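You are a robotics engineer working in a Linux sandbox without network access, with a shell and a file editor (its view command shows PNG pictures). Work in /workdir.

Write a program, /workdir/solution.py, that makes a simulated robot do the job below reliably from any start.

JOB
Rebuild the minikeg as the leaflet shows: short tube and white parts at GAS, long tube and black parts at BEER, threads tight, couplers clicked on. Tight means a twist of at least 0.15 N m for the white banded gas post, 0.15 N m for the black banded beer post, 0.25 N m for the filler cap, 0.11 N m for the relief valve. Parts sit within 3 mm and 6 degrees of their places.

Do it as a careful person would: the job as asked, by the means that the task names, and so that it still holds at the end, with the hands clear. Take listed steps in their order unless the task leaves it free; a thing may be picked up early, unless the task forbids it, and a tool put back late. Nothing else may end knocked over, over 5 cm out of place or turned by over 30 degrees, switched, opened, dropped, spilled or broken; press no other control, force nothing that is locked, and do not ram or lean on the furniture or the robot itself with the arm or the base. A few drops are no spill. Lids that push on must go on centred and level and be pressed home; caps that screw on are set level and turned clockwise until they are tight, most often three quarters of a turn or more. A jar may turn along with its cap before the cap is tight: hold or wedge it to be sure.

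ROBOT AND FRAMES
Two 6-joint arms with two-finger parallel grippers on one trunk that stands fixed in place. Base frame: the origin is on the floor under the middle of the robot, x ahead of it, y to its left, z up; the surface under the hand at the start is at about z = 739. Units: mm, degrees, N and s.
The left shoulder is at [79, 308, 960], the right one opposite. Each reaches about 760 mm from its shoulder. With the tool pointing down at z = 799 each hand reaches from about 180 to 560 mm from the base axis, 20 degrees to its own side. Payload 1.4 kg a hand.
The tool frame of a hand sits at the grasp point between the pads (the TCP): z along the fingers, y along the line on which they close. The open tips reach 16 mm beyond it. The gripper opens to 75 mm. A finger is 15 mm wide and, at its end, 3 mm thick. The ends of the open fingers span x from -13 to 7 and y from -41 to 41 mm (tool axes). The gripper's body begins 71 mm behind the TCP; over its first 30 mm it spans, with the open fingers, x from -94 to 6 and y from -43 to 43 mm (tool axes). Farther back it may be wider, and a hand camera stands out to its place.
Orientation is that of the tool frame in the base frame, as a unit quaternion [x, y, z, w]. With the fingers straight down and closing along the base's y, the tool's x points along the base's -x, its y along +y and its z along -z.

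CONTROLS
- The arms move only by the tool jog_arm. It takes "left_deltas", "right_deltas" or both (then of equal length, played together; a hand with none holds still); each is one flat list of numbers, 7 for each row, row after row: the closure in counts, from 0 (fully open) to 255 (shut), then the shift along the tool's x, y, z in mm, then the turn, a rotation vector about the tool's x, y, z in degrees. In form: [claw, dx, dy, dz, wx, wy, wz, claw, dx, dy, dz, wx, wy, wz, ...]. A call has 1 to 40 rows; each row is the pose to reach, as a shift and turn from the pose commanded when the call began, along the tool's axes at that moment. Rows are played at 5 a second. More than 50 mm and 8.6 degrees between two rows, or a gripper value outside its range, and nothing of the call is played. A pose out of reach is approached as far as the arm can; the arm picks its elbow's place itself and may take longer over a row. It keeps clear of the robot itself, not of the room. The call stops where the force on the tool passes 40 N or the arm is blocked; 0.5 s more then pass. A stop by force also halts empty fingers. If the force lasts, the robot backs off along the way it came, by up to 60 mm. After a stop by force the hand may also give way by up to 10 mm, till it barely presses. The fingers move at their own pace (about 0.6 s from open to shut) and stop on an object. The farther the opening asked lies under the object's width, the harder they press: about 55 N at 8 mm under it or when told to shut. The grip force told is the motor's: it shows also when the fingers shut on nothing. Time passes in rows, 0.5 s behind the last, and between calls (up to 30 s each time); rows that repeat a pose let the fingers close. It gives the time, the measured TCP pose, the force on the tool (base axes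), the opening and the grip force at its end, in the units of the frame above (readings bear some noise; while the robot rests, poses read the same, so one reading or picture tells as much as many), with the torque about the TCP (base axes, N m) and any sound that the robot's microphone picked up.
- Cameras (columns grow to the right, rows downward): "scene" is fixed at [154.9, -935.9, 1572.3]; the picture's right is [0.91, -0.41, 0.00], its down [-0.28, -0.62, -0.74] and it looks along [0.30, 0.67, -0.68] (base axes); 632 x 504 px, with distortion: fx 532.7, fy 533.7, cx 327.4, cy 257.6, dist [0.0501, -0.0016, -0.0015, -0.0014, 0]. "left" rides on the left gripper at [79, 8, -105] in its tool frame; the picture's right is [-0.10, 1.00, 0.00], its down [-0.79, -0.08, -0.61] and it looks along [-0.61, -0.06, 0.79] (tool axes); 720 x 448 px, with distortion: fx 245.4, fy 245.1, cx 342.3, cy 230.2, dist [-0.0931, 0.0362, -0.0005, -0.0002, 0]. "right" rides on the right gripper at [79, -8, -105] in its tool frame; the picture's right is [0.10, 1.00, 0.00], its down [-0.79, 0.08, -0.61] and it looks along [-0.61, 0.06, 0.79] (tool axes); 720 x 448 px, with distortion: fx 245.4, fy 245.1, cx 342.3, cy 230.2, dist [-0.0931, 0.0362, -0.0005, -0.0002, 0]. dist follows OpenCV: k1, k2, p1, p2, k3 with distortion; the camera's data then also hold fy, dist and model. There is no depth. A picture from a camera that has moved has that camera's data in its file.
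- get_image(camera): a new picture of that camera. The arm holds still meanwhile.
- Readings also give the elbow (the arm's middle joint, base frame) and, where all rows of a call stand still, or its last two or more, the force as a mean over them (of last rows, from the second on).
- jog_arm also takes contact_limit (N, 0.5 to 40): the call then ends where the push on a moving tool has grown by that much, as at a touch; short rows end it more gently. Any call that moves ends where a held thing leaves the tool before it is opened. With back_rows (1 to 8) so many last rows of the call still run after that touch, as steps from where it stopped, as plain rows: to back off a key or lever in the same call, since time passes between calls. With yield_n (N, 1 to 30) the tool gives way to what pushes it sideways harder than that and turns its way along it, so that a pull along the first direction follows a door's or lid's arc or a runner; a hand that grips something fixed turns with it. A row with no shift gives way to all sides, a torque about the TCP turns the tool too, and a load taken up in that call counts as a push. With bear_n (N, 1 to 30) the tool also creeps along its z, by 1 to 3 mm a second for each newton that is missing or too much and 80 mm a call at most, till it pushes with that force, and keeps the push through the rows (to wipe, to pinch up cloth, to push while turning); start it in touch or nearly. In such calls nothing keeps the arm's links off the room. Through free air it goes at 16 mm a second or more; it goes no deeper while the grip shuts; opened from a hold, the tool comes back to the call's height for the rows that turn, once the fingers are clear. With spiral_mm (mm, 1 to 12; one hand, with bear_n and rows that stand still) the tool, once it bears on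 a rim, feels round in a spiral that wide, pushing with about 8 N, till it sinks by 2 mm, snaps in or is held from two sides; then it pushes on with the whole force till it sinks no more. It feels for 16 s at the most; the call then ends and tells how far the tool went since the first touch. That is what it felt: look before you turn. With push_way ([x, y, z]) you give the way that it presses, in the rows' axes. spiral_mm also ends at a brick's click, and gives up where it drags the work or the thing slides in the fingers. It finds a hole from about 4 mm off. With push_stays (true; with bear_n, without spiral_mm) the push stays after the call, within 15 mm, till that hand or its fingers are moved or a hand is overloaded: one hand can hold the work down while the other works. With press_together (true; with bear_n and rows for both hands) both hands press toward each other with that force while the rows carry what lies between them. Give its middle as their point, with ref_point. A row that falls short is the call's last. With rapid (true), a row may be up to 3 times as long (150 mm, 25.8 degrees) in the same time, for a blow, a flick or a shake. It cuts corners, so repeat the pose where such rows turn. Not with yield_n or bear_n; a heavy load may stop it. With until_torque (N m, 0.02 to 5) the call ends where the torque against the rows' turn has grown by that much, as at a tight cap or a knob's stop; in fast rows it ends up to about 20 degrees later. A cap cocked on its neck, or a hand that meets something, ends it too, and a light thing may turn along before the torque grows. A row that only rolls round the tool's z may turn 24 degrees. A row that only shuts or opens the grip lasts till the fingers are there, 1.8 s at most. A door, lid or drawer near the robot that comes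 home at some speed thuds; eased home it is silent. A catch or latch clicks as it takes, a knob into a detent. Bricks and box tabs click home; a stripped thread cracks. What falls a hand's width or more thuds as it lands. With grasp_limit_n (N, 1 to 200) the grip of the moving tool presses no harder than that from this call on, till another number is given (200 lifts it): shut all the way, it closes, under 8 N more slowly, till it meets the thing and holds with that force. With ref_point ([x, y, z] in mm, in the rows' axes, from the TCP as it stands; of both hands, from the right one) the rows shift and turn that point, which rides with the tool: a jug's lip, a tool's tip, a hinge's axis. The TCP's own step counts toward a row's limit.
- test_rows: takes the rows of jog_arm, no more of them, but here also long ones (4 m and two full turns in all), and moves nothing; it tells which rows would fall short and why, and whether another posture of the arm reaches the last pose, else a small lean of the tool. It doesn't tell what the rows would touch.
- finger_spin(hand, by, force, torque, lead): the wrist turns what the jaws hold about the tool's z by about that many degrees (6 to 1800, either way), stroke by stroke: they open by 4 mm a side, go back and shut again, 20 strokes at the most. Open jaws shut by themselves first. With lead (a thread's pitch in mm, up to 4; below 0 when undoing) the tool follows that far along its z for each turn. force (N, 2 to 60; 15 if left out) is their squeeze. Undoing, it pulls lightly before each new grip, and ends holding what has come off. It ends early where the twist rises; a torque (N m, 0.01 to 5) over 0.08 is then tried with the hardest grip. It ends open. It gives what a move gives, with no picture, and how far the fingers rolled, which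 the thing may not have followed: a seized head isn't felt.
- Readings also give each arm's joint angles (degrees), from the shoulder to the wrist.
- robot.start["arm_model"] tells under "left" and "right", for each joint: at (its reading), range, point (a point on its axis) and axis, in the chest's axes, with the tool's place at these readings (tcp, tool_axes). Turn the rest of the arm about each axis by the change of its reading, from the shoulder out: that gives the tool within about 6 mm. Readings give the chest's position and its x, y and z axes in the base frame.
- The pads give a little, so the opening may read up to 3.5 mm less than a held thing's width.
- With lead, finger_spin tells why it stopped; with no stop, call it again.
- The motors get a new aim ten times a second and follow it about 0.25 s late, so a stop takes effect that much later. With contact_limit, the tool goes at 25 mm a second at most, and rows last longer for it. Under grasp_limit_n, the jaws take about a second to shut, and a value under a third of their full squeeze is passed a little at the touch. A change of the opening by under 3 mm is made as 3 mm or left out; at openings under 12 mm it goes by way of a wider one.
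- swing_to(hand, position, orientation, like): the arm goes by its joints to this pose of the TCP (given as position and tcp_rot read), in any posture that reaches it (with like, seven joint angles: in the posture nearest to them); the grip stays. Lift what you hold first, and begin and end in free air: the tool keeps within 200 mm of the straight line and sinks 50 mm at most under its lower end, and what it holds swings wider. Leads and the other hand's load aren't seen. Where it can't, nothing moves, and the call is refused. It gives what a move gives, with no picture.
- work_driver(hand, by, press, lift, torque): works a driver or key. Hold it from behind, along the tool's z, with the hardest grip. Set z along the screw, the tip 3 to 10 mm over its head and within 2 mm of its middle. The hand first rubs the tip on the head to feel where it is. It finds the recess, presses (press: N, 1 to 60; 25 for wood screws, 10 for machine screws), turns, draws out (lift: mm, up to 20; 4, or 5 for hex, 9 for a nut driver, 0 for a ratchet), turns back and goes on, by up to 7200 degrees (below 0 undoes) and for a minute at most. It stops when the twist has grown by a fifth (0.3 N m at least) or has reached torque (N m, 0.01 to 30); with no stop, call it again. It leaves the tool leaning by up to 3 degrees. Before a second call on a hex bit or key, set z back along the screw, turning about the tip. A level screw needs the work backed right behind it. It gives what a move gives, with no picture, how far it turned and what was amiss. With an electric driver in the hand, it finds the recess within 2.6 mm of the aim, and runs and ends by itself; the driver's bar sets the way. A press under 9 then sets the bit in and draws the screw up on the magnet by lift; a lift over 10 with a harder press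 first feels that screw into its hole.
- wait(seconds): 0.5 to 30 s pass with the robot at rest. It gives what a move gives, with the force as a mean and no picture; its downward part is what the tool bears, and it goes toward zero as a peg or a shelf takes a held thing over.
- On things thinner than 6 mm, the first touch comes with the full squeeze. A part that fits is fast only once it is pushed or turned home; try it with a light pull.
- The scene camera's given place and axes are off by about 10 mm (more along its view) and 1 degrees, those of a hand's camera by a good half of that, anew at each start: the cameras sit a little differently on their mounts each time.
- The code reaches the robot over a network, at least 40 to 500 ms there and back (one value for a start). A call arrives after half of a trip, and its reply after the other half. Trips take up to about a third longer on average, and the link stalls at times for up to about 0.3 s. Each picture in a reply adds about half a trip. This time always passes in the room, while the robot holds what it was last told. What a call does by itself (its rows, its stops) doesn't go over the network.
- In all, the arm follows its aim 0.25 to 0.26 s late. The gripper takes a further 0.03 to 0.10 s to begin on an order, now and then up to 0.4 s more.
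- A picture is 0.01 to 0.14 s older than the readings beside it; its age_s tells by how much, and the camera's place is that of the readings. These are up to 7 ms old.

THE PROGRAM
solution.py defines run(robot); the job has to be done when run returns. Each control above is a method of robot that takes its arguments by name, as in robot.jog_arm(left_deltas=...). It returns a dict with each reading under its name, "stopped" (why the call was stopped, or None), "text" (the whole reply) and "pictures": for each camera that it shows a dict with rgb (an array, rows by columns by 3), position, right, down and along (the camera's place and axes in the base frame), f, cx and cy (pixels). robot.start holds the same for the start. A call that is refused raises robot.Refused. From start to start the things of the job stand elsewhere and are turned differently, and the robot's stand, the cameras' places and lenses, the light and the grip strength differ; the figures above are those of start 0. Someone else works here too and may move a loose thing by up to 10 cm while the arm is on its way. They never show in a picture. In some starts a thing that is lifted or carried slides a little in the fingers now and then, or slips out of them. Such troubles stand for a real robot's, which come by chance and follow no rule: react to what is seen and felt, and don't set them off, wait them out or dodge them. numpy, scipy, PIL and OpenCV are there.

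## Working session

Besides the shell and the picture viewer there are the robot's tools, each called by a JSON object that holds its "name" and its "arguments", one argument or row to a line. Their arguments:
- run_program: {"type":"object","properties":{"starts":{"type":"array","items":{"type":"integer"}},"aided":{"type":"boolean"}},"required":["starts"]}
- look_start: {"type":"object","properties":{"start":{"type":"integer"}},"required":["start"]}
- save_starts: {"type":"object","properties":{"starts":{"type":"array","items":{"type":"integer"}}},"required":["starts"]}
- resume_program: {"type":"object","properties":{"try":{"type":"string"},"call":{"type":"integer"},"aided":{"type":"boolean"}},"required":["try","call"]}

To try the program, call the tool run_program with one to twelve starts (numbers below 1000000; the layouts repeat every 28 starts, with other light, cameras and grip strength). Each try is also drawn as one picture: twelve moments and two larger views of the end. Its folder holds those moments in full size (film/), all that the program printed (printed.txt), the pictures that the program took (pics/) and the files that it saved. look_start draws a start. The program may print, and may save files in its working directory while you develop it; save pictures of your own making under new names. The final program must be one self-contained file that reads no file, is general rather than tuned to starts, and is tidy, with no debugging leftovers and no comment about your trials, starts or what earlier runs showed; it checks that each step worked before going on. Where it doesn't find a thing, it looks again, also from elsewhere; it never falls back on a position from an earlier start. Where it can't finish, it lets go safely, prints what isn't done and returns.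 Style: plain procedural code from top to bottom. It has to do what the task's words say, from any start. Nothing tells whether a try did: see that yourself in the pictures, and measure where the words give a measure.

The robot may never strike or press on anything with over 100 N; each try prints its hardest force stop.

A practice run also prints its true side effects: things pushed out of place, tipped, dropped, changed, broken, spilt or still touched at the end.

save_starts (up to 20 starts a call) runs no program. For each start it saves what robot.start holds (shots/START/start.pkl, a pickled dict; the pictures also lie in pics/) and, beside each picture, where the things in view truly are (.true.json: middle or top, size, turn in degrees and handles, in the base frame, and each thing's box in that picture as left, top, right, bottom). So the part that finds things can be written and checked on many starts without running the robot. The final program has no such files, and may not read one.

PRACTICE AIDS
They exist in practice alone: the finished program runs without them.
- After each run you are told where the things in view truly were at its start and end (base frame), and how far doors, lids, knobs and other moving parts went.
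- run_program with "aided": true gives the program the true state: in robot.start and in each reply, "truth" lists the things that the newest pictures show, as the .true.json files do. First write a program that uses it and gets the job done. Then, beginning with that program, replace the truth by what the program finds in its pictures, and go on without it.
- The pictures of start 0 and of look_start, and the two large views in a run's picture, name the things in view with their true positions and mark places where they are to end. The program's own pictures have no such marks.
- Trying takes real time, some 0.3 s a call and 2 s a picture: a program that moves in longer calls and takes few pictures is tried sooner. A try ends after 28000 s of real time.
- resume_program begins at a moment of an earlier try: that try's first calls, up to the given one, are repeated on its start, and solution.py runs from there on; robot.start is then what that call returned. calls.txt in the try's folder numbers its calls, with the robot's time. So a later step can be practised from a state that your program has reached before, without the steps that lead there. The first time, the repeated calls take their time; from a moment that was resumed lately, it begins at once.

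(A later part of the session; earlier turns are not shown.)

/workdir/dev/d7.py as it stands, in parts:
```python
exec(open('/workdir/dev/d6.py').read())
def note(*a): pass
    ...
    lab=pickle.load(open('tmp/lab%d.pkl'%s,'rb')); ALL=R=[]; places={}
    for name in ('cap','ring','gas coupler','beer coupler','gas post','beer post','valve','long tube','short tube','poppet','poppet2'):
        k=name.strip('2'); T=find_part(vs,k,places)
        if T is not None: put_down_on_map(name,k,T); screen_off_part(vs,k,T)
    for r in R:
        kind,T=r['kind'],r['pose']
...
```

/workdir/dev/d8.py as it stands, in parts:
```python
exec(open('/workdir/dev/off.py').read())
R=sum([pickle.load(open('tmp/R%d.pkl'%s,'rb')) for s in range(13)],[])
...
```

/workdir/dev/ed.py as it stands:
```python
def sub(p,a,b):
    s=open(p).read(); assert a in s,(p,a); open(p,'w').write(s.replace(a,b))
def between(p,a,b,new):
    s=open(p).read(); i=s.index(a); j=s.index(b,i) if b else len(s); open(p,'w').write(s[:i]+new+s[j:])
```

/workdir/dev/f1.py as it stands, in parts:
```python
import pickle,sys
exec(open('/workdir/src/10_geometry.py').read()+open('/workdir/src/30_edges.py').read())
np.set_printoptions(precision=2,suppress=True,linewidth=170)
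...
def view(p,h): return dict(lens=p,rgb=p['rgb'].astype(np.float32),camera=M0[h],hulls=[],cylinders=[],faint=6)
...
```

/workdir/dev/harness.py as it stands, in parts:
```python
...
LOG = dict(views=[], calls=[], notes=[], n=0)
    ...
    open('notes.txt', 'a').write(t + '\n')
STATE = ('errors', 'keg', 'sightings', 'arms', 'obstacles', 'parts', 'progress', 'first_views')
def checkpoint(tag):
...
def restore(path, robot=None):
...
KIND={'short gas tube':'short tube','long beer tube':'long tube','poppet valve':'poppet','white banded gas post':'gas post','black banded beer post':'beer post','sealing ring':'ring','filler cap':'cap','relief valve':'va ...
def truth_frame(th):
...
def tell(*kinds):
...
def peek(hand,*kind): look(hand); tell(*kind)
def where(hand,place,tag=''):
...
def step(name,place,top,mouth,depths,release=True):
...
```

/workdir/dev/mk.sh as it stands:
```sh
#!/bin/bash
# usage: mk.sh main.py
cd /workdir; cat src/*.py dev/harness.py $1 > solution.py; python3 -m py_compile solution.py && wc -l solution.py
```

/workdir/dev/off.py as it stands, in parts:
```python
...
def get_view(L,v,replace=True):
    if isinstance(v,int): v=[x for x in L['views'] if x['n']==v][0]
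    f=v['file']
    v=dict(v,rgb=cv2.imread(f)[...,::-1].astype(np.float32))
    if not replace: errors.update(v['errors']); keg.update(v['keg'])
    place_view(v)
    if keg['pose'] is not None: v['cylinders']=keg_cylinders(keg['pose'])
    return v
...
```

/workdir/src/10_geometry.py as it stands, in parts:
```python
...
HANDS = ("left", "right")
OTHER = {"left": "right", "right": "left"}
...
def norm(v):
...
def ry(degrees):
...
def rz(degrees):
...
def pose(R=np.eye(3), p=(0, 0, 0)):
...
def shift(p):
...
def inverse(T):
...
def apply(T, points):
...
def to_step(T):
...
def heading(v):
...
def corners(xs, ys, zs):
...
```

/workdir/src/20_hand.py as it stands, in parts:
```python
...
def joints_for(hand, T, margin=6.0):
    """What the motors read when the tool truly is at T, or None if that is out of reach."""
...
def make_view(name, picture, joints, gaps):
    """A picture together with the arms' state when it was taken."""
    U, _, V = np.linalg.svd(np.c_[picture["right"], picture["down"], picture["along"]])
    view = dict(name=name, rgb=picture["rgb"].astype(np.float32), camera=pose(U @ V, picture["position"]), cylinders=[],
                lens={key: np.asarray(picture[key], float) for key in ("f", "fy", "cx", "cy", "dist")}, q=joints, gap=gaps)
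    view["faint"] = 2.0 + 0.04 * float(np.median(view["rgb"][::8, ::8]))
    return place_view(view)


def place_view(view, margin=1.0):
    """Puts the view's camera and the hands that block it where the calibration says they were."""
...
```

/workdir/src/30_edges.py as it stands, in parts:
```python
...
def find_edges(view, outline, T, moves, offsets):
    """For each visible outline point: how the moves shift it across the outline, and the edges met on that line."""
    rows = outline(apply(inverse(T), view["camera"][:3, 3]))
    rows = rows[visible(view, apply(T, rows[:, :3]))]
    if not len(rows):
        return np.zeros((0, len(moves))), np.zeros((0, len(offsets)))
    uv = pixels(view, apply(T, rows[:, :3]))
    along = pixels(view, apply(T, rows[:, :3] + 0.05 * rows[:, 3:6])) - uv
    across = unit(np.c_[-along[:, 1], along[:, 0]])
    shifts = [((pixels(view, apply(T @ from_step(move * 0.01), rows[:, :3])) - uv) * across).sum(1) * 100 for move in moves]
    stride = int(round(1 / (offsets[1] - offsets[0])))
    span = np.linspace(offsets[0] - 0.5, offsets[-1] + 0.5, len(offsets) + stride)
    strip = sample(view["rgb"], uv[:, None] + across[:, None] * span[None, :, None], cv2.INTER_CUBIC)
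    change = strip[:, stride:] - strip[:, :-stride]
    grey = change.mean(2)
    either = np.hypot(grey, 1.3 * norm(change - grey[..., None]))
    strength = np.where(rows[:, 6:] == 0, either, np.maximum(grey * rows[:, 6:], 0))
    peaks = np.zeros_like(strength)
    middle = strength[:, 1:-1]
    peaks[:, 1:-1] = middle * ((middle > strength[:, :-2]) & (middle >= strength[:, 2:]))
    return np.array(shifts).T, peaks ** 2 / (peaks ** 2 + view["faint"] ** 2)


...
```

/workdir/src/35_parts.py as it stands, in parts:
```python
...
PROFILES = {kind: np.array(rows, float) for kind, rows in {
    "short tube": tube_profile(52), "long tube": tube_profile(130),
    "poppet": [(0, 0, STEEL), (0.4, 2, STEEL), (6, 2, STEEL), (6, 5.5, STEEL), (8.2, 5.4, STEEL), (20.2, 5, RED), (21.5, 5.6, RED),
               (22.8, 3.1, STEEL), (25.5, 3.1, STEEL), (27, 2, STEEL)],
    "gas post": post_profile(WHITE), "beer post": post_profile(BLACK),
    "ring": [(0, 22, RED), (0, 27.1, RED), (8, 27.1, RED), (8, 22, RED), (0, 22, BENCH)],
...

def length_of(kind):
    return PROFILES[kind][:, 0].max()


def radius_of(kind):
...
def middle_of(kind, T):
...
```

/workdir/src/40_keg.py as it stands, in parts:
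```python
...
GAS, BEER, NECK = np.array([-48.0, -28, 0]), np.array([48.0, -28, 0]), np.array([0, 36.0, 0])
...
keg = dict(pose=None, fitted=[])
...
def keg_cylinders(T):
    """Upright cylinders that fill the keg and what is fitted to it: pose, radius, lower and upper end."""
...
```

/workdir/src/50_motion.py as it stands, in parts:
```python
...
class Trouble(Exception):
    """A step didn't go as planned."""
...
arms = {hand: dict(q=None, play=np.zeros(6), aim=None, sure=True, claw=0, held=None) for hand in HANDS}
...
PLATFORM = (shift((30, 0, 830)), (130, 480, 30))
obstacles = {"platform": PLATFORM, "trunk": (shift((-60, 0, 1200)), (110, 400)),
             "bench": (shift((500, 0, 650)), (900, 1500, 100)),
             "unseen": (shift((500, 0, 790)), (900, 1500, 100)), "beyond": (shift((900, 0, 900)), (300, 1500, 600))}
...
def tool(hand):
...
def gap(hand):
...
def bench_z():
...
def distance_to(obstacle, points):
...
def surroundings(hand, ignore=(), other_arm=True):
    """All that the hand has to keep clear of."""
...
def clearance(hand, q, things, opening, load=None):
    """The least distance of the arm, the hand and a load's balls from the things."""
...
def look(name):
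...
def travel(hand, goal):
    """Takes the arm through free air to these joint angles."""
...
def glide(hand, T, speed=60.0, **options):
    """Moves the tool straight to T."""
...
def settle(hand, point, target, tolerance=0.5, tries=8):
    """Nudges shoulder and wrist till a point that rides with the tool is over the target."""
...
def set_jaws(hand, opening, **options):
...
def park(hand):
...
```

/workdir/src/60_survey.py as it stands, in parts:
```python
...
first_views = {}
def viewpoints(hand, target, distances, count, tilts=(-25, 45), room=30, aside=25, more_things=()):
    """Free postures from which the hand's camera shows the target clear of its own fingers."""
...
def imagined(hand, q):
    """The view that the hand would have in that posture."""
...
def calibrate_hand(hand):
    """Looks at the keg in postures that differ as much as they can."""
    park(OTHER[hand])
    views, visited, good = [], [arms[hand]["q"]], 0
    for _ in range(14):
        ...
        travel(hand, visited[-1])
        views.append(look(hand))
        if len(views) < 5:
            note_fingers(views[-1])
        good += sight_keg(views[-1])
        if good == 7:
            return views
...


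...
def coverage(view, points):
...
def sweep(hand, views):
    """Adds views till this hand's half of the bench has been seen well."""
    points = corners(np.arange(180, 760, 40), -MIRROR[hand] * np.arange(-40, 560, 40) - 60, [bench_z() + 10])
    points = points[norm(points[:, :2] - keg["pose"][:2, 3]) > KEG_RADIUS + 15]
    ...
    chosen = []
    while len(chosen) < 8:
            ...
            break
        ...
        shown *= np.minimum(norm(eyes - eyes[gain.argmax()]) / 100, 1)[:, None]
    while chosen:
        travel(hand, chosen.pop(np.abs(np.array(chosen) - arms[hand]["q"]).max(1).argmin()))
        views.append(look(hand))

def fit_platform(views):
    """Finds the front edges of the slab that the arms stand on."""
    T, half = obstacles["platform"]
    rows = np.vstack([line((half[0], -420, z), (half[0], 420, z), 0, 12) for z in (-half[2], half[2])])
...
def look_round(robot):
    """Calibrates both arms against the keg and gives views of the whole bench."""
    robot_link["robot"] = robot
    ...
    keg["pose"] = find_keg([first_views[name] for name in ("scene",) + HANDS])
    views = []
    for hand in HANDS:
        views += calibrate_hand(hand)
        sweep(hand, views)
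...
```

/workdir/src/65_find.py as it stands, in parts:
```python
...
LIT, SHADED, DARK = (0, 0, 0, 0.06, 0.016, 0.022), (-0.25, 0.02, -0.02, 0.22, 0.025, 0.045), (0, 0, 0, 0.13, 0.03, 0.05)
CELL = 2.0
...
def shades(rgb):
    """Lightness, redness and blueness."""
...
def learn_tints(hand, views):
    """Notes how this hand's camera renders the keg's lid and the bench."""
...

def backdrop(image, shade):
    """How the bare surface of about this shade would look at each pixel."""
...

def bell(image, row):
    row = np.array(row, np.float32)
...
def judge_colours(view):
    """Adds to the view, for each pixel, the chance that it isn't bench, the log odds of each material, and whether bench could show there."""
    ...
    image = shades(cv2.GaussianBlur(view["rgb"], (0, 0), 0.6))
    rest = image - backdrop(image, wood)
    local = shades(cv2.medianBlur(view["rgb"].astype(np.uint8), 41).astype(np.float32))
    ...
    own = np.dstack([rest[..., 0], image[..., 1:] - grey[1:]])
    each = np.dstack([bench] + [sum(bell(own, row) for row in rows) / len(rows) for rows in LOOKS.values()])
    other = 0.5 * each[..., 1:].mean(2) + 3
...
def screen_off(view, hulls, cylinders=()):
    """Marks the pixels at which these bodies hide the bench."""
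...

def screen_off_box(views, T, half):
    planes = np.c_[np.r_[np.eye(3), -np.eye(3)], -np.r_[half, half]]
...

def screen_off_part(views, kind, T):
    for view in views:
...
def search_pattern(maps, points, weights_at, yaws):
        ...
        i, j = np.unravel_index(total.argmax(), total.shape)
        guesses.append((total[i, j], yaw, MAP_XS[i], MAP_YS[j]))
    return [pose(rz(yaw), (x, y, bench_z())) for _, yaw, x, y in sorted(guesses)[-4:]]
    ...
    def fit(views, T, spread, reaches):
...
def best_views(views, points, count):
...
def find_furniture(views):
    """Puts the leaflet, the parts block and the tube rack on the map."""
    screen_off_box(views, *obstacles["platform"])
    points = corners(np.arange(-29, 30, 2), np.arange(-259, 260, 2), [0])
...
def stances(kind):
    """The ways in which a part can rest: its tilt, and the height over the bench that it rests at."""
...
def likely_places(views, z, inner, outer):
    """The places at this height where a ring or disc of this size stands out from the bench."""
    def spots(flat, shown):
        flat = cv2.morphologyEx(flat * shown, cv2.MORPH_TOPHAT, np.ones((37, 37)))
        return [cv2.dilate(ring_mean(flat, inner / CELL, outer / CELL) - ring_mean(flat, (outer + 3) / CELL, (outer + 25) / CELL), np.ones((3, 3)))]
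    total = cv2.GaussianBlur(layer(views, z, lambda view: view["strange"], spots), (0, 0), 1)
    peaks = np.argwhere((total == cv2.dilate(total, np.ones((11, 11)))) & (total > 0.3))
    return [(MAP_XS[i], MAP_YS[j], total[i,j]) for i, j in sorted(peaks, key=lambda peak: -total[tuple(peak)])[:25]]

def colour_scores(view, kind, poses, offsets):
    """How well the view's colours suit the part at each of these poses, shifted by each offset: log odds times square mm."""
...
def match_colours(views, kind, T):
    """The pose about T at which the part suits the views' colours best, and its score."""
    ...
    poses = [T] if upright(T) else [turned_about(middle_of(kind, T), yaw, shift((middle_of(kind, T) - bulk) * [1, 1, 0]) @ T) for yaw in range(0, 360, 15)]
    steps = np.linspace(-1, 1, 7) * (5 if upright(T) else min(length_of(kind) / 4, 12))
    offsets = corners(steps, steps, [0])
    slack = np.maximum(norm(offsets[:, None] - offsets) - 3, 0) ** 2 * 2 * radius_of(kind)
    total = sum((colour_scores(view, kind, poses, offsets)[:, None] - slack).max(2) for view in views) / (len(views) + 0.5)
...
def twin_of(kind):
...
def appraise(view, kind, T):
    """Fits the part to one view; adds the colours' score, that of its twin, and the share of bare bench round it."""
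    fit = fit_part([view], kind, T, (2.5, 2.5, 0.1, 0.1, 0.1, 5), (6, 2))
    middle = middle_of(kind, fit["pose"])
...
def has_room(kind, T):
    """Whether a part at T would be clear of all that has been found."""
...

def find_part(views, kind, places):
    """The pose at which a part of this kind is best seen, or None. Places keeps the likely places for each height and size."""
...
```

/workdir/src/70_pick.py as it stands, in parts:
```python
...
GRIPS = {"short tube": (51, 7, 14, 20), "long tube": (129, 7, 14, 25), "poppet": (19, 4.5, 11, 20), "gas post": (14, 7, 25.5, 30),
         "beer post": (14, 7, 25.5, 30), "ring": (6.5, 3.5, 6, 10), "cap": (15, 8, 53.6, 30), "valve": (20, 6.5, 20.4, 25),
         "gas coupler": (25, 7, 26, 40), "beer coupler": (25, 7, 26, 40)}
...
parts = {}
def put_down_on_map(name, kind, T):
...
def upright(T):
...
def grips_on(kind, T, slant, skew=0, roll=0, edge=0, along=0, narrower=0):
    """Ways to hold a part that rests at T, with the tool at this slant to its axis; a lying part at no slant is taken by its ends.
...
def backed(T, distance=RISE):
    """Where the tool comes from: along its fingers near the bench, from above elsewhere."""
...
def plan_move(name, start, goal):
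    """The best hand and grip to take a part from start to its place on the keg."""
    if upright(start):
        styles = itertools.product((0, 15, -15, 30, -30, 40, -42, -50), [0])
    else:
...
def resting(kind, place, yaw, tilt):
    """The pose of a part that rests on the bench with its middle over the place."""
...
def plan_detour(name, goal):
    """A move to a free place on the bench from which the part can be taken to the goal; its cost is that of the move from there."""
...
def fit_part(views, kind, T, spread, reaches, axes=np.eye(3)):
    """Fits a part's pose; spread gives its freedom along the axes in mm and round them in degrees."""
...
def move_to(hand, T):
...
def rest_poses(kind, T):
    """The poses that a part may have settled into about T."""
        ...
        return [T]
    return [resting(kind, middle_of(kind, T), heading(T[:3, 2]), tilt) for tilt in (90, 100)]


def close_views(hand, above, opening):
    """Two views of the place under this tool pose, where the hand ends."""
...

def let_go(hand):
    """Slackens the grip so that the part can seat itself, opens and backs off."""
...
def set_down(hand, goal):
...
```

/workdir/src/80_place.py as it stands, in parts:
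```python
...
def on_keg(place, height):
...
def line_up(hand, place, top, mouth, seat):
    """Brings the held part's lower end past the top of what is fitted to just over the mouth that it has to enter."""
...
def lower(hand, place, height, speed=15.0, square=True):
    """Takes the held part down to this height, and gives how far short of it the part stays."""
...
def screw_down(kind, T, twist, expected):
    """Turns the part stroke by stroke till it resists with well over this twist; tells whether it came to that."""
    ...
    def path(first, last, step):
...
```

```bash
cd /workdir && python3 - <<'E'
import sys; sys.path.insert(0,'/workdir/dev')
from ed import *
p='/workdir/src/65_find.py'
between(p,'def backdrop(','def bell','''def smoothed(small, weight, width, otherwise):
    sums = cv2.GaussianBlur(np.dstack([small * weight[..., None], weight]), (0, 0), width)
    return (sums[..., :3] + 0.02 * otherwise) / (sums[..., 3:] + 0.02)


''')
between(p,'    rest = image - backdrop','    each = np.dstack','''    small, size, lit = image[2::4, 2::4], image.shape[1::-1], wood
    for width, loose in ((25, 0.4), (10, 0.2), (5, 0.12), (3, 0.1)):
        lit = smoothed(small, np.exp(-0.5 * norm((small - lit) / [loose, 0.04, 0.06]) ** 2), width, lit)
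    rest, local = image - cv2.resize(lit, size), shades(cv2.medianBlur(view["rgb"].astype(np.uint8), 51).astype(np.float32))
    dark = (norm((local - 1.25 * wood + 0.25 * grey)[..., 1:]) < 0.45 * norm((wood - grey)[1:])) & (local[..., 0] < wood[0] - 0.25)
    bench = 0.7 * bell(rest, LIT) + 0.3 * bell(rest, SHADED) + 0.5 * dark * bell(image - local, DARK)
    light = cv2.resize(smoothed(small, np.float32(bench[2::4, 2::4] > 200), 3, lit), size)
    own = np.dstack([(image - light)[..., 0], image[..., 1:] - grey[1:]]).astype(np.float32)
''')
between(p,'def find_part(',None,'''def guesses_for(views, kind, tilt, lift, places):
    """The likeliest poses for a part in this stance, each with its weight and the views that show it best."""
    height = radius_of(kind) if tilt else lift + length_of(kind)
    mark = (bench_z() + min((10, 24, 52, 136), key=lambda z: abs(z - height)), 22 * (kind == "ring"), min((6, 12, 27), key=lambda r: abs(r - radius_of(kind))))
    if mark not in places:
        places[mark] = likely_places(views, *mark)
    guesses = []
    for x, y, salience in places[mark]:
        best = best_views(views, (x, y, mark[0]) + corners((-1, 1), (-1, 1), [0]) * (mark[2] + 2), 4)
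        if best:
            score, T = match_colours(best, kind, shift(Z * lift) @ resting(kind, (x, y), 0, tilt))
            usual = 0.3 if "tube" in kind and tilt else 1.0
            if has_room(kind, T) and (score > 0 or "tube" in kind):
                guesses.append((max(score, 100) ** 0.5 * salience ** 2 * usual * len(best) / (len(best) + 1), T, best))
    return sorted(guesses, key=lambda guess: -guess[0])[:6]


def find_part(views, kind, places):
    """The pose at which a part of this kind is best seen, or None. Places keeps the likely places for each height and size."""
    found = [(0.0, None)]
    for weight, T, best in [guess for stance in stances(kind) for guess in guesses_for(views, kind, *stance, places)]:
        fits = [appraise(view, kind, T) for view in best]
        match, colour, twin, bare = [np.mean([fit[key] for fit in fits]) for key in ("match", "colour", "twin", "bare")]
        found.append((weight * (match - 0.35) * bare ** 2 * (colour >= twin), fits[0]["pose"]))
        ALL.append(dict(kind=kind, pose=fits[0]["pose"], score=0, mk=weight, n=len(best), match=match, colour=colour, bare=bare, f=10*found[-1][0]))
    return max(found, key=lambda entry: entry[0])[1]
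''')
sub('/workdir/src/30_edges.py','view["faint"] ** 2)','(2 + 0.04 * min(view["brightness"], np.median(strip))) ** 2)')
sub('/workdir/src/20_hand.py','view["faint"] = 2.0 + 0.04 * float','view["brightness"] = float')
sub('/workdir/dev/off.py',"    if not replace:","    v['brightness']=float(np.median(v['rgb'][::8,::8]))\n    if not replace:")
E
export OMP_NUM_THREADS=1; python3 dev/d7.py "range(0,7)" > tmp/o1 2>&1 & python3 dev/d7.py "range(7,13)" > tmp/o2 2>&1; wait; cat tmp/o1 tmp/o2; python3 dev/d8.py | awk '!/false/{n=0} /false/{n++} n<2'
```

```text
0 104 33s missed [('short tube', array([614., 172., 747.]), 7, 0)]
1 104 28s missed []
2 104 25s missed []
3 85 28s missed []
4 90 29s missed []
5 104 30s missed []
6 82 26s missed []
7 89 34s missed [('gas post', array([269., 187., 748.]), 4, np.float64(0.6344245317314279)), ('beer post', array([538., -65., 749.]), 8, np.float64(0.7020372786979008))]
8 76 23s missed []
9 102 28s missed []
10 78 24s missed [('poppet', array([159., -69., 757.]), 4, np.float64(0.5890952625810124))]
11 104 27s missed [('long tube', array([712.,  87., 820.]), 4, np.float64(0.6331650316876517)), ('valve', array([551., 134., 758.]), 5, np.float64(0.6323040127141341))]
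12 104 26s missed []
short tube 13 median 25
   worst  s0 f6 c360/0 m0.63 b0.92 k2.61 n4 | s11 f11 c171/0 m0.56 b0.87 k7.10 n4 | s7 f12 c-106/0 m0.57 b1.00 k5.67 n4
   false  s1 f2 c175/0 m0.47 b0.94 k1.99 n4 poppet False
long tube 12 median 15
   worst  s4 f6 c134/0 m0.60 b1.00 k2.37 n1 | s7 f11 c42/0 m0.54 b1.00 k5.90 n4 | s0 f12 c91/0 m0.60 b0.99 k4.91 n4
   false  s3 f2 c681/0 m0.54 b0.93 k1.47 n2 [ 148. -222.] False
poppet 30 median 12
   worst  s7 f3 c123/0 m0.58 b0.65 k2.98 n4 | s4 f7 c132/0 m0.56 b1.00 k3.18 n4 | s12 f8 c107/0 m0.60 b1.00 k3.36 n4
   false  s7 f3 c54/0 m0.45 b0.94 k3.38 n4 beer post False
gas post 13 median 28
   worst  s7 f10 c1074/0 m0.52 b0.79 k9.86 n4 | s3 f14 c774/0 m0.51 b0.98 k9.03 n2 | s5 f22 c721/0 m0.53 b1.00 k12.42 n4
   false  s7 f11 c556/0 m0.46 b0.97 k10.49 n4 beer post False
beer post 12 median 24
   worst  s10 f5 c592/0 m0.62 b0.77 k3.18 n3 | s5 f18 c776/0 m0.50 b1.00 k11.89 n4 | s4 f20 c1242/0 m0.65 b0.79 k10.90 n4
   false  s4 f1 c-14/0 m0.56 b0.73 k1.15 n1 [141. -79.] False
ring 13 median 88
   worst  s7 f27 c1677/0 m0.78 b0.97 k6.59 n1 | s1 f57 c957/0 m0.75 b0.99 k14.51 n4 | s9 f62 c401/0 m0.81 b0.99 k13.77 n4
cap 13 median 72
   worst  s7 f24 c3712/0 m0.58 b0.73 k19.64 n4 | s3 f46 c2817/0 m0.50 b0.98 k31.31 n4 | s2 f49 c1703/0 m0.57 b1.00 k22.54 n4
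   false  s5 f-0 c3463/0 m0.15 b0.00 k4.24 n2 [ 179. -465.] True
valve 12 median 28
   worst  s6 f15 c475/0 m0.51 b0.99 k9.32 n4 | s7 f18 c340/0 m0.57 b1.00 k7.88 n4 | s8 f24 c473/0 m0.60 b0.97 k10.38 n4
   false  s7 f-0 c73/0 m0.35 b0.53 k1.45 n4 poppet False
gas coupler 13 median 32
   worst  s2 f15 c2024/0 m0.45 b1.00 k15.04 n3 | s4 f25 c2324/0 m0.52 b1.00 k14.68 n4 | s6 f26 c2255/0 m0.52 b1.00 k14.89 n4
   false  s0 f7 c67/0 m0.46 b1.00 k6.22 n4 beer post True
beer coupler 13 median 42
   worst  s7 f8 c1588/0 m0.57 b0.65 k8.92 n4 | s2 f35 c2070/0 m0.55 b0.99 k17.59 n4 | s4 f36 c1940/0 m0.61 b0.98 k14.58 n4
   false  s4 f3 c1277/0 m0.41 b0.99 k5.02 n3 beer coupler True
```

```bash
cd /workdir && python3 - <<'E'
import sys; sys.path.insert(0,'/workdir/dev')
from ed import *
p='/workdir/src/65_find.py'
between(p,'    small, size, lit =','    light = cv2','''    small, size, lit, hue = image[2::4, 2::4], image.shape[1::-1], wood, norm((wood - grey)[1:])
    scale = np.maximum(1, np.abs(wood - grey) * np.float32([0, 3, 3.5]))
    for width, loose in ((25, 0.4), (10, 0.2), (5, 0.12), (3, 0.1)):
        lit = smoothed(small, np.exp(-0.5 * norm((small - lit) / scale / np.float32([loose, 0.04, 0.06])) ** 2), width, lit)
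    rest, local = (image - cv2.resize(lit, size)) / scale, shades(cv2.medianBlur(view["rgb"].astype(np.uint8), 51).astype(np.float32))
    dark = (norm((local - 1.2 * wood + 0.2 * grey)[..., 1:]) < 0.45 * hue) & (local[..., 0] < wood[0] - 0.25)
    bench = 0.7 * bell(rest, LIT) + 0.3 * bell(rest, SHADED) + 0.5 * dark * bell((image - local) / scale, DARK)
''')
between(p,'def find_part(',None,'''def find_parts(views, names):
    """Puts the parts that the views show on the map, the large ones first; gives the places that deserve another look."""
    places, doubtful = {}, []
    for large in (True, False):
        found = []
        for kind in [kind for kind in PROFILES if kind in map(kind_of, names) and (radius_of(kind) > 8) == large]:
            for weight, T, best in [guess for stance in stances(kind) for guess in guesses_for(views, kind, *stance, places)]:
                fits = [appraise(view, kind, T) for view in best]
                match, colour, twin, bare = [np.mean([fit[key] for fit in fits]) for key in ("match", "colour", "twin", "bare")]
                ALL.append(dict(kind=kind, pose=fits[0]["pose"], score=0, mk=weight, n=len(best), match=match, colour=colour, bare=bare, f=10*weight * (match - 0.35) * bare ** 2*(colour>=twin)))
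                if match > 0.42 and bare > 0.55 and colour >= twin:
                    found.append((weight * (match - 0.35) * bare ** 2, kind, fits[0]["pose"]))
        for merit, kind, T in sorted(found, key=lambda entry: -entry[0]):
            for name in [name for name in names if kind_of(name) == kind and name not in parts and has_room(kind, T)][:1]:
                put_down_on_map(name, kind, T)
                screen_off_part(views, kind, T)
                doubtful += [middle_of(kind, T)] * int(merit < (1.5 if large else 0.7))
    return doubtful
''')
sub('/workdir/src/35_parts.py','def length_of(','''def kind_of(name):
    return "poppet" if "poppet" in name else name


def length_of(''')
between('/workdir/dev/d7.py',"    for name in ('cap'","    for r in R:","    find_parts(vs,list(PROFILES)+['poppet2'])\n")
E
export OMP_NUM_THREADS=1; python3 dev/d7.py "range(0,7)" > tmp/o1 2>&1 & python3 dev/d7.py "range(7,13)" > tmp/o2 2>&1; wait; cat tmp/o1 tmp/o2; python3 dev/d8.py | awk '!/false/{n=0} /false/{n++} n<2' | head -15;  python3 dev/d10.py "[(11,'long tube',(712,87,120)),(10,'poppet',(159,-69)),(7,'poppet',(185,-55))]"
```

```text
0 92 29s missed [('short tube', array([614., 172., 747.]), 7, 0)]
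1 92 27s missed []
2 92 27s missed []
3 77 28s missed []
4 81 29s missed []
5 92 29s missed []
6 76 27s missed []
7 85 29s missed []
8 78 25s missed []
9 89 29s missed []
10 72 25s missed [('poppet', array([159., -69., 757.]), 4, 0), ('beer post', array([ 153., -128.,  755.]), 3, 0)]
11 91 28s missed [('short tube', array([670., -29., 775.]), 7, 0), ('valve', array([551., 134., 758.]), 5, 0)]
12 92 26s missed []
short tube 12 median 25
   worst  s0 f6 c351/0 m0.63 b0.92 k2.53 n4 | s7 f13 c-222/0 m0.57 b0.96 k6.21 n4 | s3 f17 c269/0 m0.58 b0.94 k8.71 n4
   false  s1 f2 c124/0 m0.48 b0.94 k1.65 n4 poppet False
long tube 13 median 15
   worst  s4 f6 c134/0 m0.60 b1.00 k2.35 n1 | s11 f9 c207/0 m0.63 b0.93 k3.76 n3 | s0 f12 c77/0 m0.60 b0.99 k4.84 n4
   false  s3 f3 c418/0 m0.55 b0.92 k1.53 n2 [ 138. -231.] False
poppet 25 median 11
   worst  s4 f6 c125/0 m0.56 b0.98 k2.94 n4 | s7 f6 c101/0 m0.57 b0.84 k4.03 n4 | s12 f8 c105/0 m0.60 b1.00 k3.36 n4
   false  s0 f9 c155/0 m0.49 b0.97 k6.52 n4 short tube False
gas post 13 median 28
   worst  s3 f18 c764/0 m0.55 b0.99 k8.94 n2 | s1 f21 c887/0 m0.53 b1.00 k11.53 n3 | s5 f22 c701/0 m0.53 b1.00 k12.26 n4
   false  s9 f11 c1225/0 m0.45 b0.93 k11.83 n4 gas coupler False
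beer post 12 median 24
   worst  s5 f17 c736/0 m0.49 b1.00 k11.74 n4 | s1 f20 c698/0 m0.53 b1.00 k10.91 n4 | s11 f20 c980/0 m0.50 b0.97 k14.32 n4
   false  s7 f6 c226/0 m0.43 b0.95 k7.87 n4 beer coupler False
11 long tube {'score': 0.0, 'mk': 3.76, 'match': 0.63, 'colour': 207.43, 'bare': 0.93, 'f': 9.13}
[array([0.61]), array([0.45]), array([0.28])]
10 poppet None
[array([0.65]), array([0.47]), array([0.25])]
7 poppet {'score': 0.0, 'mk': 4.03, 'match': 0.57, 'colour': 100.88, 'bare': 0.84, 'f': 6.29}
[array([0.66]), array([0.72]), array([0.52])]
```

View /workdir/tmp/a.png

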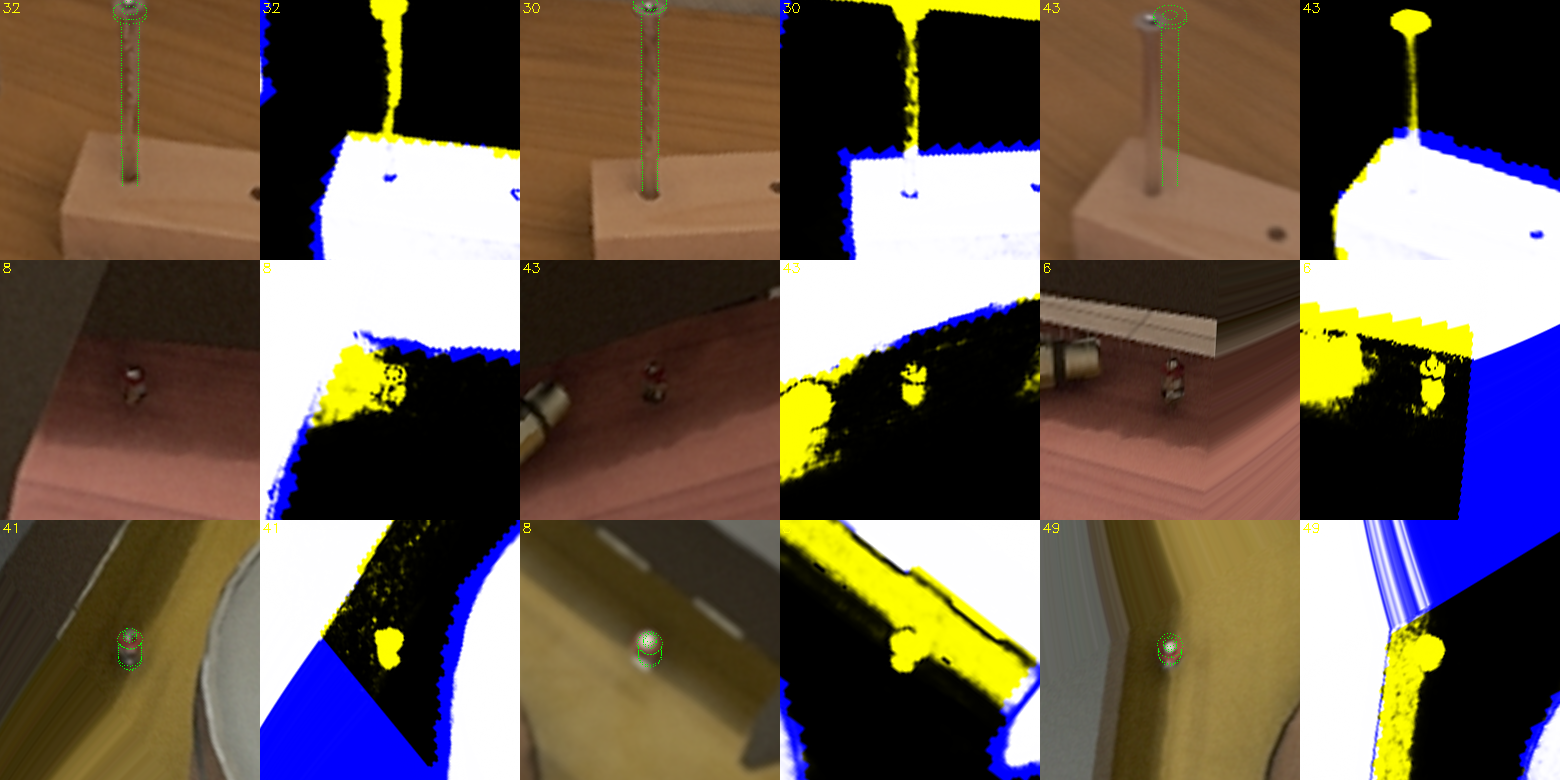

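```bash
cd /workdir && python3 - <<'E'
import sys; sys.path.insert(0,'/workdir/dev')
from ed import *
p='/workdir/src/65_find.py'
sub(p,'np.uint8), 51)','np.uint8), 31)')
sub(p,'usual = 0.3 if "tube" in kind and tilt else 1.0','usual = 0.4 if tilt and radius_of(kind) < 8 else 1.0')
sub(p,'(outer + 25) / CELL), np.ones((3, 3)))]','(outer + 25) / CELL), np.ones((5, 5)))]')
sub(p,'spots), (0, 0), 1)','spots), (0, 0), 1.5)')
sub(p,'(5 if upright(T) else min(length_of(kind) / 4, 12))','(7 if upright(T) else min(length_of(kind) / 3.5, 12))')
sub(p,'** 2 * 2 * radius_of(kind)','** 2 * 0.5 * radius_of(kind)')
sub(p,'(2.5, 2.5, 0.1, 0.1, 0.1, 5), (6, 2))','(3.5, 3.5, 0.1, 0.1, 0.1, 5), (8, 3, 2))')
sub(p,'''    return doubtful
''','''    if any(name not in parts for name in names):
        things = surroundings("left", ("bench", "unseen", "beyond"), False)
        for _, *spot in sorted((-salience, x, y, mark[0]) for mark in places for x, y, salience in places[mark]):
            if min(distance_to(thing, np.array([spot]))[0] for thing in things) > 8 and all(norm(spot - other) > 50 for other in doubtful):
                doubtful.append(np.array(spot))
    return doubtful[:6]


def look_closely(spot):
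    hand = "left" if spot[1] > 0 else "right"
    park(OTHER[hand])
    choices = viewpoints(hand, spot, (170, 280), 12, aside=35)
    views = []
    for q in sorted(choices, key=lambda q: -coverage(imagined(hand, q), spot + corners((-25, 0, 25), (-25, 0, 25), [0])).sum())[:2]:
        travel(hand, q)
        views.append(look(hand))
    return views


def survey(names, views):
    """Looks over the bench till these parts are on the map, or three rounds haven't shown them."""
    obstacles["unseen"] = (shift((500, 0, bench_z() + 45)), (900, 1500, 100))
    for attempt in range(3):
        for name in list(parts):
            del parts[name]
            obstacles.pop(name, None)
        for hand in HANDS if attempt != 1 else ():
            park(OTHER[hand])
            views = views + sweep(hand, views if attempt == 0 else [])
        judged = [judge_colours(dict(place_view(view, 3.0), cylinders=keg_cylinders(keg["pose"]))) for view in views]
        find_furniture(judged)
        spots = find_parts(judged, names)
        note("survey", len(views), [name for name in names if name not in parts], np.round(spots))
        if attempt == 2 or len(parts) == len(names) and (attempt or not spots):
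            break
        views = views + [view for spot in spots for view in look_closely(spot)]
    del obstacles["unseen"]
    obstacles["beyond"] = (shift((max([620] + [part["pose"][0, 3] for part in parts.values()]) + 370, 0, 900)), (300, 1500, 600))
''')
sub(p,'''                ALL.append(''','''                if "ALL" in globals(): ALL.append(''')
sub(p,'total[i,j]','total[i, j]')
p='/workdir/src/60_survey.py'
sub(p,'''    """Adds views till this hand's half of the bench has been seen well."""''','''    """Takes as many more views as are needed to see this hand's half of the bench well."""''')
sub(p,'np.arange(180, 760, 40)','np.arange(160, 760, 40)')
sub(p,'''    while chosen:
''','''    views = []
    while chosen:
''')
sub(p,'''        views.append(look(hand))


def fit_platform''','''        views.append(look(hand))
    return views


def fit_platform''')
sub(p,'''"""Calibrates both arms against the keg and gives views of the whole bench."""''','''"""Calibrates both arms against the keg and gives the views taken on the way."""''')
between(p,'''    views = []
    for hand in HANDS:
        views += calibrate_hand''',None,'''    views = calibrate_hand("right") + calibrate_hand("left")
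    views = [dict(place_view(view), cylinders=keg_cylinders(keg["pose"])) for view in views]
    obstacles["bench"] = (shift((500, 0, bench_z() - 100)), (900, 1500, 100))
    for hand in HANDS:
        learn_tints(hand, views)
    return views
''')
sub(p,'T, half = obstacles["platform"]','T, half = PLATFORM')
sub('/workdir/src/65_find.py','''    screen_off_box(views, *obstacles["platform"])''','''    fit_platform(views)
    screen_off_box(views, *obstacles["platform"])''')
p='/workdir/src/70_pick.py'
between(p,'def close_views(','def let_go','''def sight_part(hand, name, spread, reaches):
    """Corrects the part's place on the map by a look from close by."""
    kind, view = parts[name]["kind"], look(hand)
    view["hulls"] += [box_hull(*obstacles[thing], 0.0) for thing in ("platform", "block", "rack")]
    fit = max([fit_part([view], kind, T, spread, reaches) for T in rest_poses(kind, parts[name]["pose"]) * 3], key=lambda fit: fit["match"])
    colour, twin = [colour_scores(judge_colours(view), each, [fit["pose"]], np.zeros((1, 3))).item() for each in (kind, twin_of(kind))]
    note("pick fit", name, fit["match"], fit["points"], fit["moved"] * spread, colour, twin)
    if fit["match"] < 0.36 or colour < twin:
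        raise Trouble("the %s isn't where it was" % name)
    put_down_on_map(name, kind, fit["pose"])


def still_held(hand):
    return -4.5 < gap(hand) - arms[hand]["held"]["width"] < 3.5


def pick_up(name, plan):
    hand, kind = plan["hand"], parts[name]["kind"]

    def hold():
        return max(grips_on(kind, parts[name]["pose"], *plan["style"]), key=lambda hold: np.trace(hold["tool"][:3, :3].T @ plan["tool"][:3, :3]))
    park(OTHER[hand])
    room = clearance(hand, joints_for(hand, backed(plan["tool"]), 0), surroundings(hand), 75)
    set_jaws(hand, np.clip(75 + 2 * (room - 8), plan["opening"], 75))
    move_to(hand, backed(plan["tool"]))
    sight_part(hand, name, [4, 4, 2, 1, 1, 5], (16, 5, 2))
    set_jaws(hand, plan["opening"])
    glide(hand, backed(hold()["tool"], 25))
    sight_part(hand, name, [1.5, 1.5, 1, 0.5, 0.5, 2], (5, 2))
    held = dict(hold(), name=name, kind=kind)
    glide(hand, held["tool"], 25)
    settle(hand, held["pad"], apply(held["tool"], held["pad"]), 1.0, 4)
    set_jaws(hand, 0, grasp_limit_n=GRIPS[kind][3])
    slip = inverse(tool(hand)) @ held["tool"]
    note("at grasp", to_step(slip), "width", gap(hand))
    arms[hand]["held"] = dict(held, grip=shift(-Y * apply(slip, held["pad"])) @ slip @ held["grip"])
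    if not still_held(hand):
        let_go(hand)
        raise Trouble("the fingers missed the %s" % name)
    del obstacles[name]
    glide(hand, backed(held["tool"]), 50)
    if not still_held(hand):
        raise Trouble("the %s slipped out" % name)


''')
sub(p,'''    return [resting(kind, middle_of(kind, T), heading(T[:3, 2]), tilt) for tilt in (90, 100)]''','''    return [pose(rz(heading(T[:3, 2])) @ ry(tilt), middle_of(kind, T)) @ shift(-Z * length_of(kind) / 2) for tilt in (90, 100)]''')
sub(p,'(0, 15, -15, 30, -30, 40, -42, -50)','(0, 15, -15, 30, -30, 40, -42, 50, -50, 58, 65)')
p='/workdir/src/65_find.py'
between(p,'def screen_off_box(','def screen_off_part','''def box_hull(T, half, margin):
    return T, np.c_[np.r_[np.eye(3), -np.eye(3)], -np.r_[half, half]], margin


def screen_off_box(views, T, half):
    for view in views:
        view["hulls"] = view["hulls"] + [box_hull(T, half, 0.0)]
        screen_off(view, [box_hull(T, half, 3.0)])


''')
E
cat > dev/m7.py <<'E'
NAMES=['short tube','long tube','gas poppet','beer poppet','gas post','beer post','ring','cap','valve','gas coupler','beer coupler']
def check_map():
    th={}
    for c in LOG['calls']:
        for t in c['r'].get('truth') or []: th[t['name'],tuple(np.round(np.array(t['centre'])/8)) if 'poppet' in t['name'] else 0]=t
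    th=list(th.values()); F=keg['pose']@truth_frame(th)
    o=['%s %.0f'%(n[:7],min(norm(apply(F,t['centre'])-middle_of(p['kind'],p['pose'])) for t in th if KIND.get(t['name'])==p['kind'])) for n,p in parts.items()]
    note('MAP',*o)
def main(robot):
    restore('/workdir/runs/026_start8/ck_cap.pkl',robot)
    keg['fitted']=[('gas post',GAS,0),('beer post',BEER,0),('ring',NECK,0),('cap',NECK,8.5)]
    for k in list(obstacles):
        if k in ('tube rack','parts block') or 'leaflet' in k: del obstacles[k]
    obstacles["unseen"] = (shift((500, 0, bench_z() + 45)), (900, 1500, 100)); obstacles["beyond"]=(shift((900, 0, 900)), (300, 1500, 600))
    vs=[]
    for h in HANDS:
        set_jaws(h,75); first_views[h]=look(h); park(OTHER[h])
        for q in viewpoints(h,keg['pose'][:3,3],(250,300),2): travel(h,q); vs.append(look(h))
        learn_tints(h,vs)
    survey(NAMES[8:],vs); check_map(); checkpoint('survey')
    step('valve',NECK,36.5,36.5,(3,7))
    screw_down('valve',on_keg(NECK,31),0.11,1200); z=rest('valve',NECK,29)
    keg['fitted']+=[('valve',NECK,28.5)]; checkpoint('valve')
    step('gas coupler',GAS,41,41,(4,10,16,22))
E
dev/mk.sh dev/m7.py; export OMP_NUM_THREADS=1; (python3 dev/d7.py "(0,1,7,10,11,4)" > tmp/o1 2>&1 &) ; (python3 dev/p2.py "range(0,28)" > tmp/o2 2>&1 &)
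```

```text
1889 solution.py
```

{"name": "resume_program", "arguments": {
  "try": "runs/026_start8",
  "call": 529,
  "aided": true
}}

```text
start 8: the program ran to its end; ended at 1266 s after 165 calls; force stops 0; side effects: none; picture: runs/028_start8/film.png
truly, at the start (base frame, mm): minikeg middle [388.0, -68.0, 814.0], turned -90.0 degrees; short gas tube middle [504.0, 126.0, 764.0], turned -141.0 degrees; poppet valve middle [411.0, 168.0, 752.0], turned -67.0 degrees; long beer tube middle [468.0, 285.0, 809.0], turned -85.0 degrees; poppet valve middle [463.0, 63.0, 752.0], turned 142.0 degrees; sealing ring middle [222.0, -229.0, 742.0], turned 130.0 degrees; white banded gas post middle [200.0, 62.0, 751.0], turned -29.0 degrees; gas coupler middle [478.0, -232.0, 752.0], turned -24.0 degrees; black banded beer post middle [320.0, 346.0, 751.0], turned 81.0 degrees; beer coupler middle [331.0, -453.0, 752.0], turned -55.0 degrees; filler cap middle [327.0, -301.0, 752.0], turned -42.0 degrees; relief valve middle [518.0, 62.0, 748.0], turned 154.0 degrees; parts block middle [365.0, 223.0, 747.0], turned -95.0 degrees; tube rack middle [471.0, 253.0, 756.0], turned -85.0 degrees; leaflet middle [622.0, -394.0, 871.0], turned -96.0 degrees
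truly, at the end (base frame, mm): minikeg middle [388.0, -68.0, 814.0], turned -91.0 degrees; sealing ring middle [425.0, -69.0, 872.0], turned 1.0 degrees; white banded gas post middle [361.0, -19.0, 889.0], turned -21.0 degrees; gas coupler middle [478.0, -232.0, 752.0], turned -24.0 degrees; black banded beer post middle [359.0, -115.0, 889.0], turned -122.0 degrees; beer coupler middle [331.0, -453.0, 752.0], turned -55.0 degrees; filler cap middle [424.0, -68.0, 890.0], turned -61.0 degrees; relief valve middle [424.0, -68.0, 911.0], turned -20.0 degrees; parts block middle [365.0, 223.0, 747.0], turned -95.0 degrees; tube rack middle [471.0, 253.0, 756.0], turned -85.0 degrees; leaflet middle [622.0, -394.0, 871.0], turned -96.0 degrees
Traceback (most recent call last):
  File "solution.py", line 1806, in run
    main(Proxy(robot))
    ~~~~^^^^^^^^^^^^^^
  File "solution.py", line 1887, in main
    screw_down('valve',on_keg(NECK,31),0.11,1200); z=rest('valve',NECK,29)
                                                     ^^^^
NameError: name 'rest' is not defined

cpu 25 real 407 calls 694
```

```bash
cd /workdir && cat runs/028*/notes.txt | cut -c1-200; cat tmp/o1 tmp/o2
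```

```text
 577 1051.2 platform 0.38 784 [ 1.81  0.   -3.18  0.    0.    1.5 ]
 577 1051.2 box [150. 210.   1.] 0.60
 577 1051.2 box [25. 70.  9.] 0.63
 577 1051.2 box [30. 60. 18.] 0.58
 577 1051.2 survey 20 [] []
 577 1051.2 MAP beer co 4 gas cou 2 valve 2
 577 1051.2 CHECKPOINT survey
 577 1051.2 PLAN valve left [-48  12] 7.65
 581 1074.6 pick fit valve 0.70 155 [-0.7  -2.58 -2.37  1.25 -0.58  1.13] -16.92 -16.92
 584 1079.8 pick fit valve 0.71 157 [-0.34 -1.42  0.94 -0.01  0.   -0.02] -91.38 -91.38
 590 1088.8 at grasp [-1.56  0.43 -1.4   0.37 -0.16 -0.15] width 20.00
 596 1104.2 held fit 0.58 266 [ 3.16 -0.74 -1.02  0.97  0.63  1.08] [0.55 0.58 0.54 0.55 0.44 0.51]
 598 1107.7 settle 0.52
 600 1107.7 held fit 0.59 268 [ 0.56  0.05  0.12 -0.11 -1.64 -0.19] [0.59 0.57 0.57 0.57 0.46 0.4 ]
 608 1117.2 settle 0.52
 608 1117.2  tip [ 0.34  0.39 40.27] axis [ 1.04 -0.55] F [-2.5, -0.1, -0.9] w 20.00 None []
 608 1117.2 TRUTH relief valve [ 0.37 36.01 41.  ] tilt 3 yaw -17.00
 608 1117.2 CHECKPOINT lined valve
 609 1118.9 3 tip [-0.17 -0.02 34.43] axis [ 1.12 -0.43] F [0.2, 0.4, 1.7] w 20.00 None []
 610 1120.6 7 tip [ 0.41  0.51 30.93] axis [ 0.14 -0.45] F [-0.1, -1.1, 1.7] w 20.00 None []
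 612 1120.6 held fit 0.58 254 [-0.73  0.21  0.08  0.97  2.26  1.2 ] [0.58 0.58 0.56 0.59 0.46 0.56]
 612 1120.6  tip [ 1.07  0.78 30.71] axis [-2.46 -1.31] F [-0.1, -1.1, 1.7] w 20.00 None []
 612 1120.6 TRUTH relief valve [-0.63 35.99 32.  ] tilt 0 yaw -16.00
 612 1120.6 CHECKPOINT down valve
 617 1126.0 TRUTH relief valve [-0.63 35.99 32.  ] tilt 0 yaw -16.00
 617 1126.0 REST 0.61 [ 0.46 -0.2  30.62] [-1.42  0.64]
 617 1126.0 CHECKPOINT done valve
 617 1126.0 stroke right 9 20.00
 625 1144.3 turned 119.78 19.50 [-5.2, -4.0, -2.8] [-0.04, 0.0, 0.05] False []
 627 1145.5 TRUTH relief valve [-0.63 35.99 31.  ] tilt 0 yaw -135.00
 632 1159.0 turned 239.73 19.20 [-5.9, -4.2, -0.1] [0.17, -0.05, 0.1] False []
 634 1160.1 TRUTH relief valve [-0.63 35.99 31.  ] tilt 0 yaw 104.00
 638 1172.1 turned 359.53 19.50 [-4.5, -4.9, 0.0] [-0.01, 0.09, 0.02] False []
 640 1173.2 TRUTH relief valve [-0.63 35.99 31.  ] tilt 0 yaw -16.00
 645 1184.6 turned 479.35 19.20 [-3.4, -5.4, -1.0] [0.04, -0.02, 0.08] False []
 647 1185.7 TRUTH relief valve [-0.63 35.99 30.  ] tilt 0 yaw -135.00
 652 1198.0 turned 599.15 19.20 [-5.4, -4.2, 0.3] [0.03, 0.07, 0.05] False []
 654 1199.1 TRUTH relief valve [-0.63 35.99 30.  ] tilt 0 yaw 104.00
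 659 1210.7 turned 718.92 19.50 [-4.9, -5.6, 0.3] [0.16, -0.04, 0.08] False []
 661 1211.8 TRUTH relief valve [-0.63 35.99 29.  ] tilt 0 yaw -15.00
 665 1221.8 turned 838.43 19.20 [-5.7, -4.7, 0.3] [0.12, -0.03, 0.08] False []
 667 1222.9 TRUTH relief valve [-0.63 35.99 29.  ] tilt 0 yaw -135.00
 672 1235.2 turned 958.10 19.20 [-5.7, -5.5, 0.8] [0.1, 0.06, 0.06] False []
 674 1236.2 TRUTH relief valve [-0.63 35.99 29.  ] tilt 0 yaw 105.00
 679 1248.6 turned 1077.03 19.20 [-2.2, -0.7, 0.4] [0.07, 0.02, 0.22] False []
 681 1249.8 TRUTH relief valve [-0.63 35.99 28.  ] tilt 0 yaw -13.00
 684 1254.8 turned 1080.77 19.20 [-7.9, -2.5, -3.6] [-0.01, 0.06, -0.27] True []
 686 1255.9 TRUTH relief valve [-0.63 35.99 28.  ] tilt 0 yaw -16.00
 690 1261.0   test 5 [0.05, -0.03, 0.23] [6.1, 2.2, 3.0] 1.52 []
 691 1262.2   test 10 [0.04, 0.07, 0.41] [5.9, 1.6, 2.6] 2.40 []
 691 1262.2 turned 1088.69 19.20 [5.9, 1.6, 2.6] [0.04, 0.07, 0.41] True []
 693 1263.3 TRUTH relief valve [-0.63 35.99 28.  ] tilt 0 yaw -20.00
 694 1265.7 CHECKPOINT end
0 92 31s missed [('short tube', array([614., 172., 747.]), 7, 0)]
1 92 33s missed []
7 87 36s missed []
10 74 28s missed []
11 91 33s missed [('short tube', array([670., -29., 775.]), 7, 0), ('long tube', array([712.,  87., 820.]), 4, 0), ('valve', array([551., 134., 758.]), 5, 0)]
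4 86 34s missed []
Traceback (most recent call last):
  File "/workdir/dev/p2.py", line 16, in <module>
    setup(s); out=[]; t=time.time()
    ~~~~~^^^
  File "/workdir/dev/p2.py", line 9, in setup
    obstacles.clear(); obstacles.update(base); parts.clear(); del obstacles['unseen'],obstacles['far unseen']
                                                                                      ~~~~~~~~~^^^^^^^^^^^^^^
KeyError: 'far unseen'
```

```bash
cd /workdir && sed -i "s/'far unseen'/'beyond'/" dev/p2.py dev/harness.py && sed -i "s/'progress', 'first_views')/'progress', 'first_views', 'tints')/" dev/harness.py && head -3 dev/m5.py >> dev/harness.py && head -8 dev/m7.py >> dev/harness.py && cat > dev/m8.py <<'E'
def main(robot):
    restore('/workdir/runs/028_start8/ck_end.pkl',robot)
    keg['fitted']+=[('valve',NECK,28)]
    for h in HANDS: tints[h]=[np.float32([4.94,0.12,-0.1]),np.float32([4.79,0.25,-0.37])]
    name,place,top,mouth='gas coupler',GAS,41,41
    for k in range(3):
        plan=plan_move(name,parts[name]['pose'],on_keg(place,mouth))
        if plan['cost']<12: break
        plan=plan_detour(name,on_keg(place,mouth)); note('DETOUR',name,plan['hand'],np.array(plan['style']),plan['cost'],plan['goal'][:3,3],plan['goal'][:3,2])
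        pick_up(name,plan); set_down(plan['hand'],plan['goal'])
    hand=plan['hand']; kind=parts[name]['kind']
    note('PLAN',name,hand,np.array(plan['style']),plan['cost'])
    pick_up(name,plan)
    line_up(hand,place,top,mouth,18); where(hand,place); tell(kind)
    checkpoint('lined')
    set_jaws(hand,0,grasp_limit_n=200)
    for d in (4,10,14,18,22,26,30):
        lower(hand,place,mouth-d,15,d>4); where(hand,place,d); peek(hand,kind)
    checkpoint('down')
    let_go(hand); peek(hand,kind)
E
dev/mk.sh dev/m8.py; export OMP_NUM_THREADS=1; (python3 dev/p2.py "range(0,28)" > tmp/o2 2>&1 &)
```

```text
1896 solution.py
```

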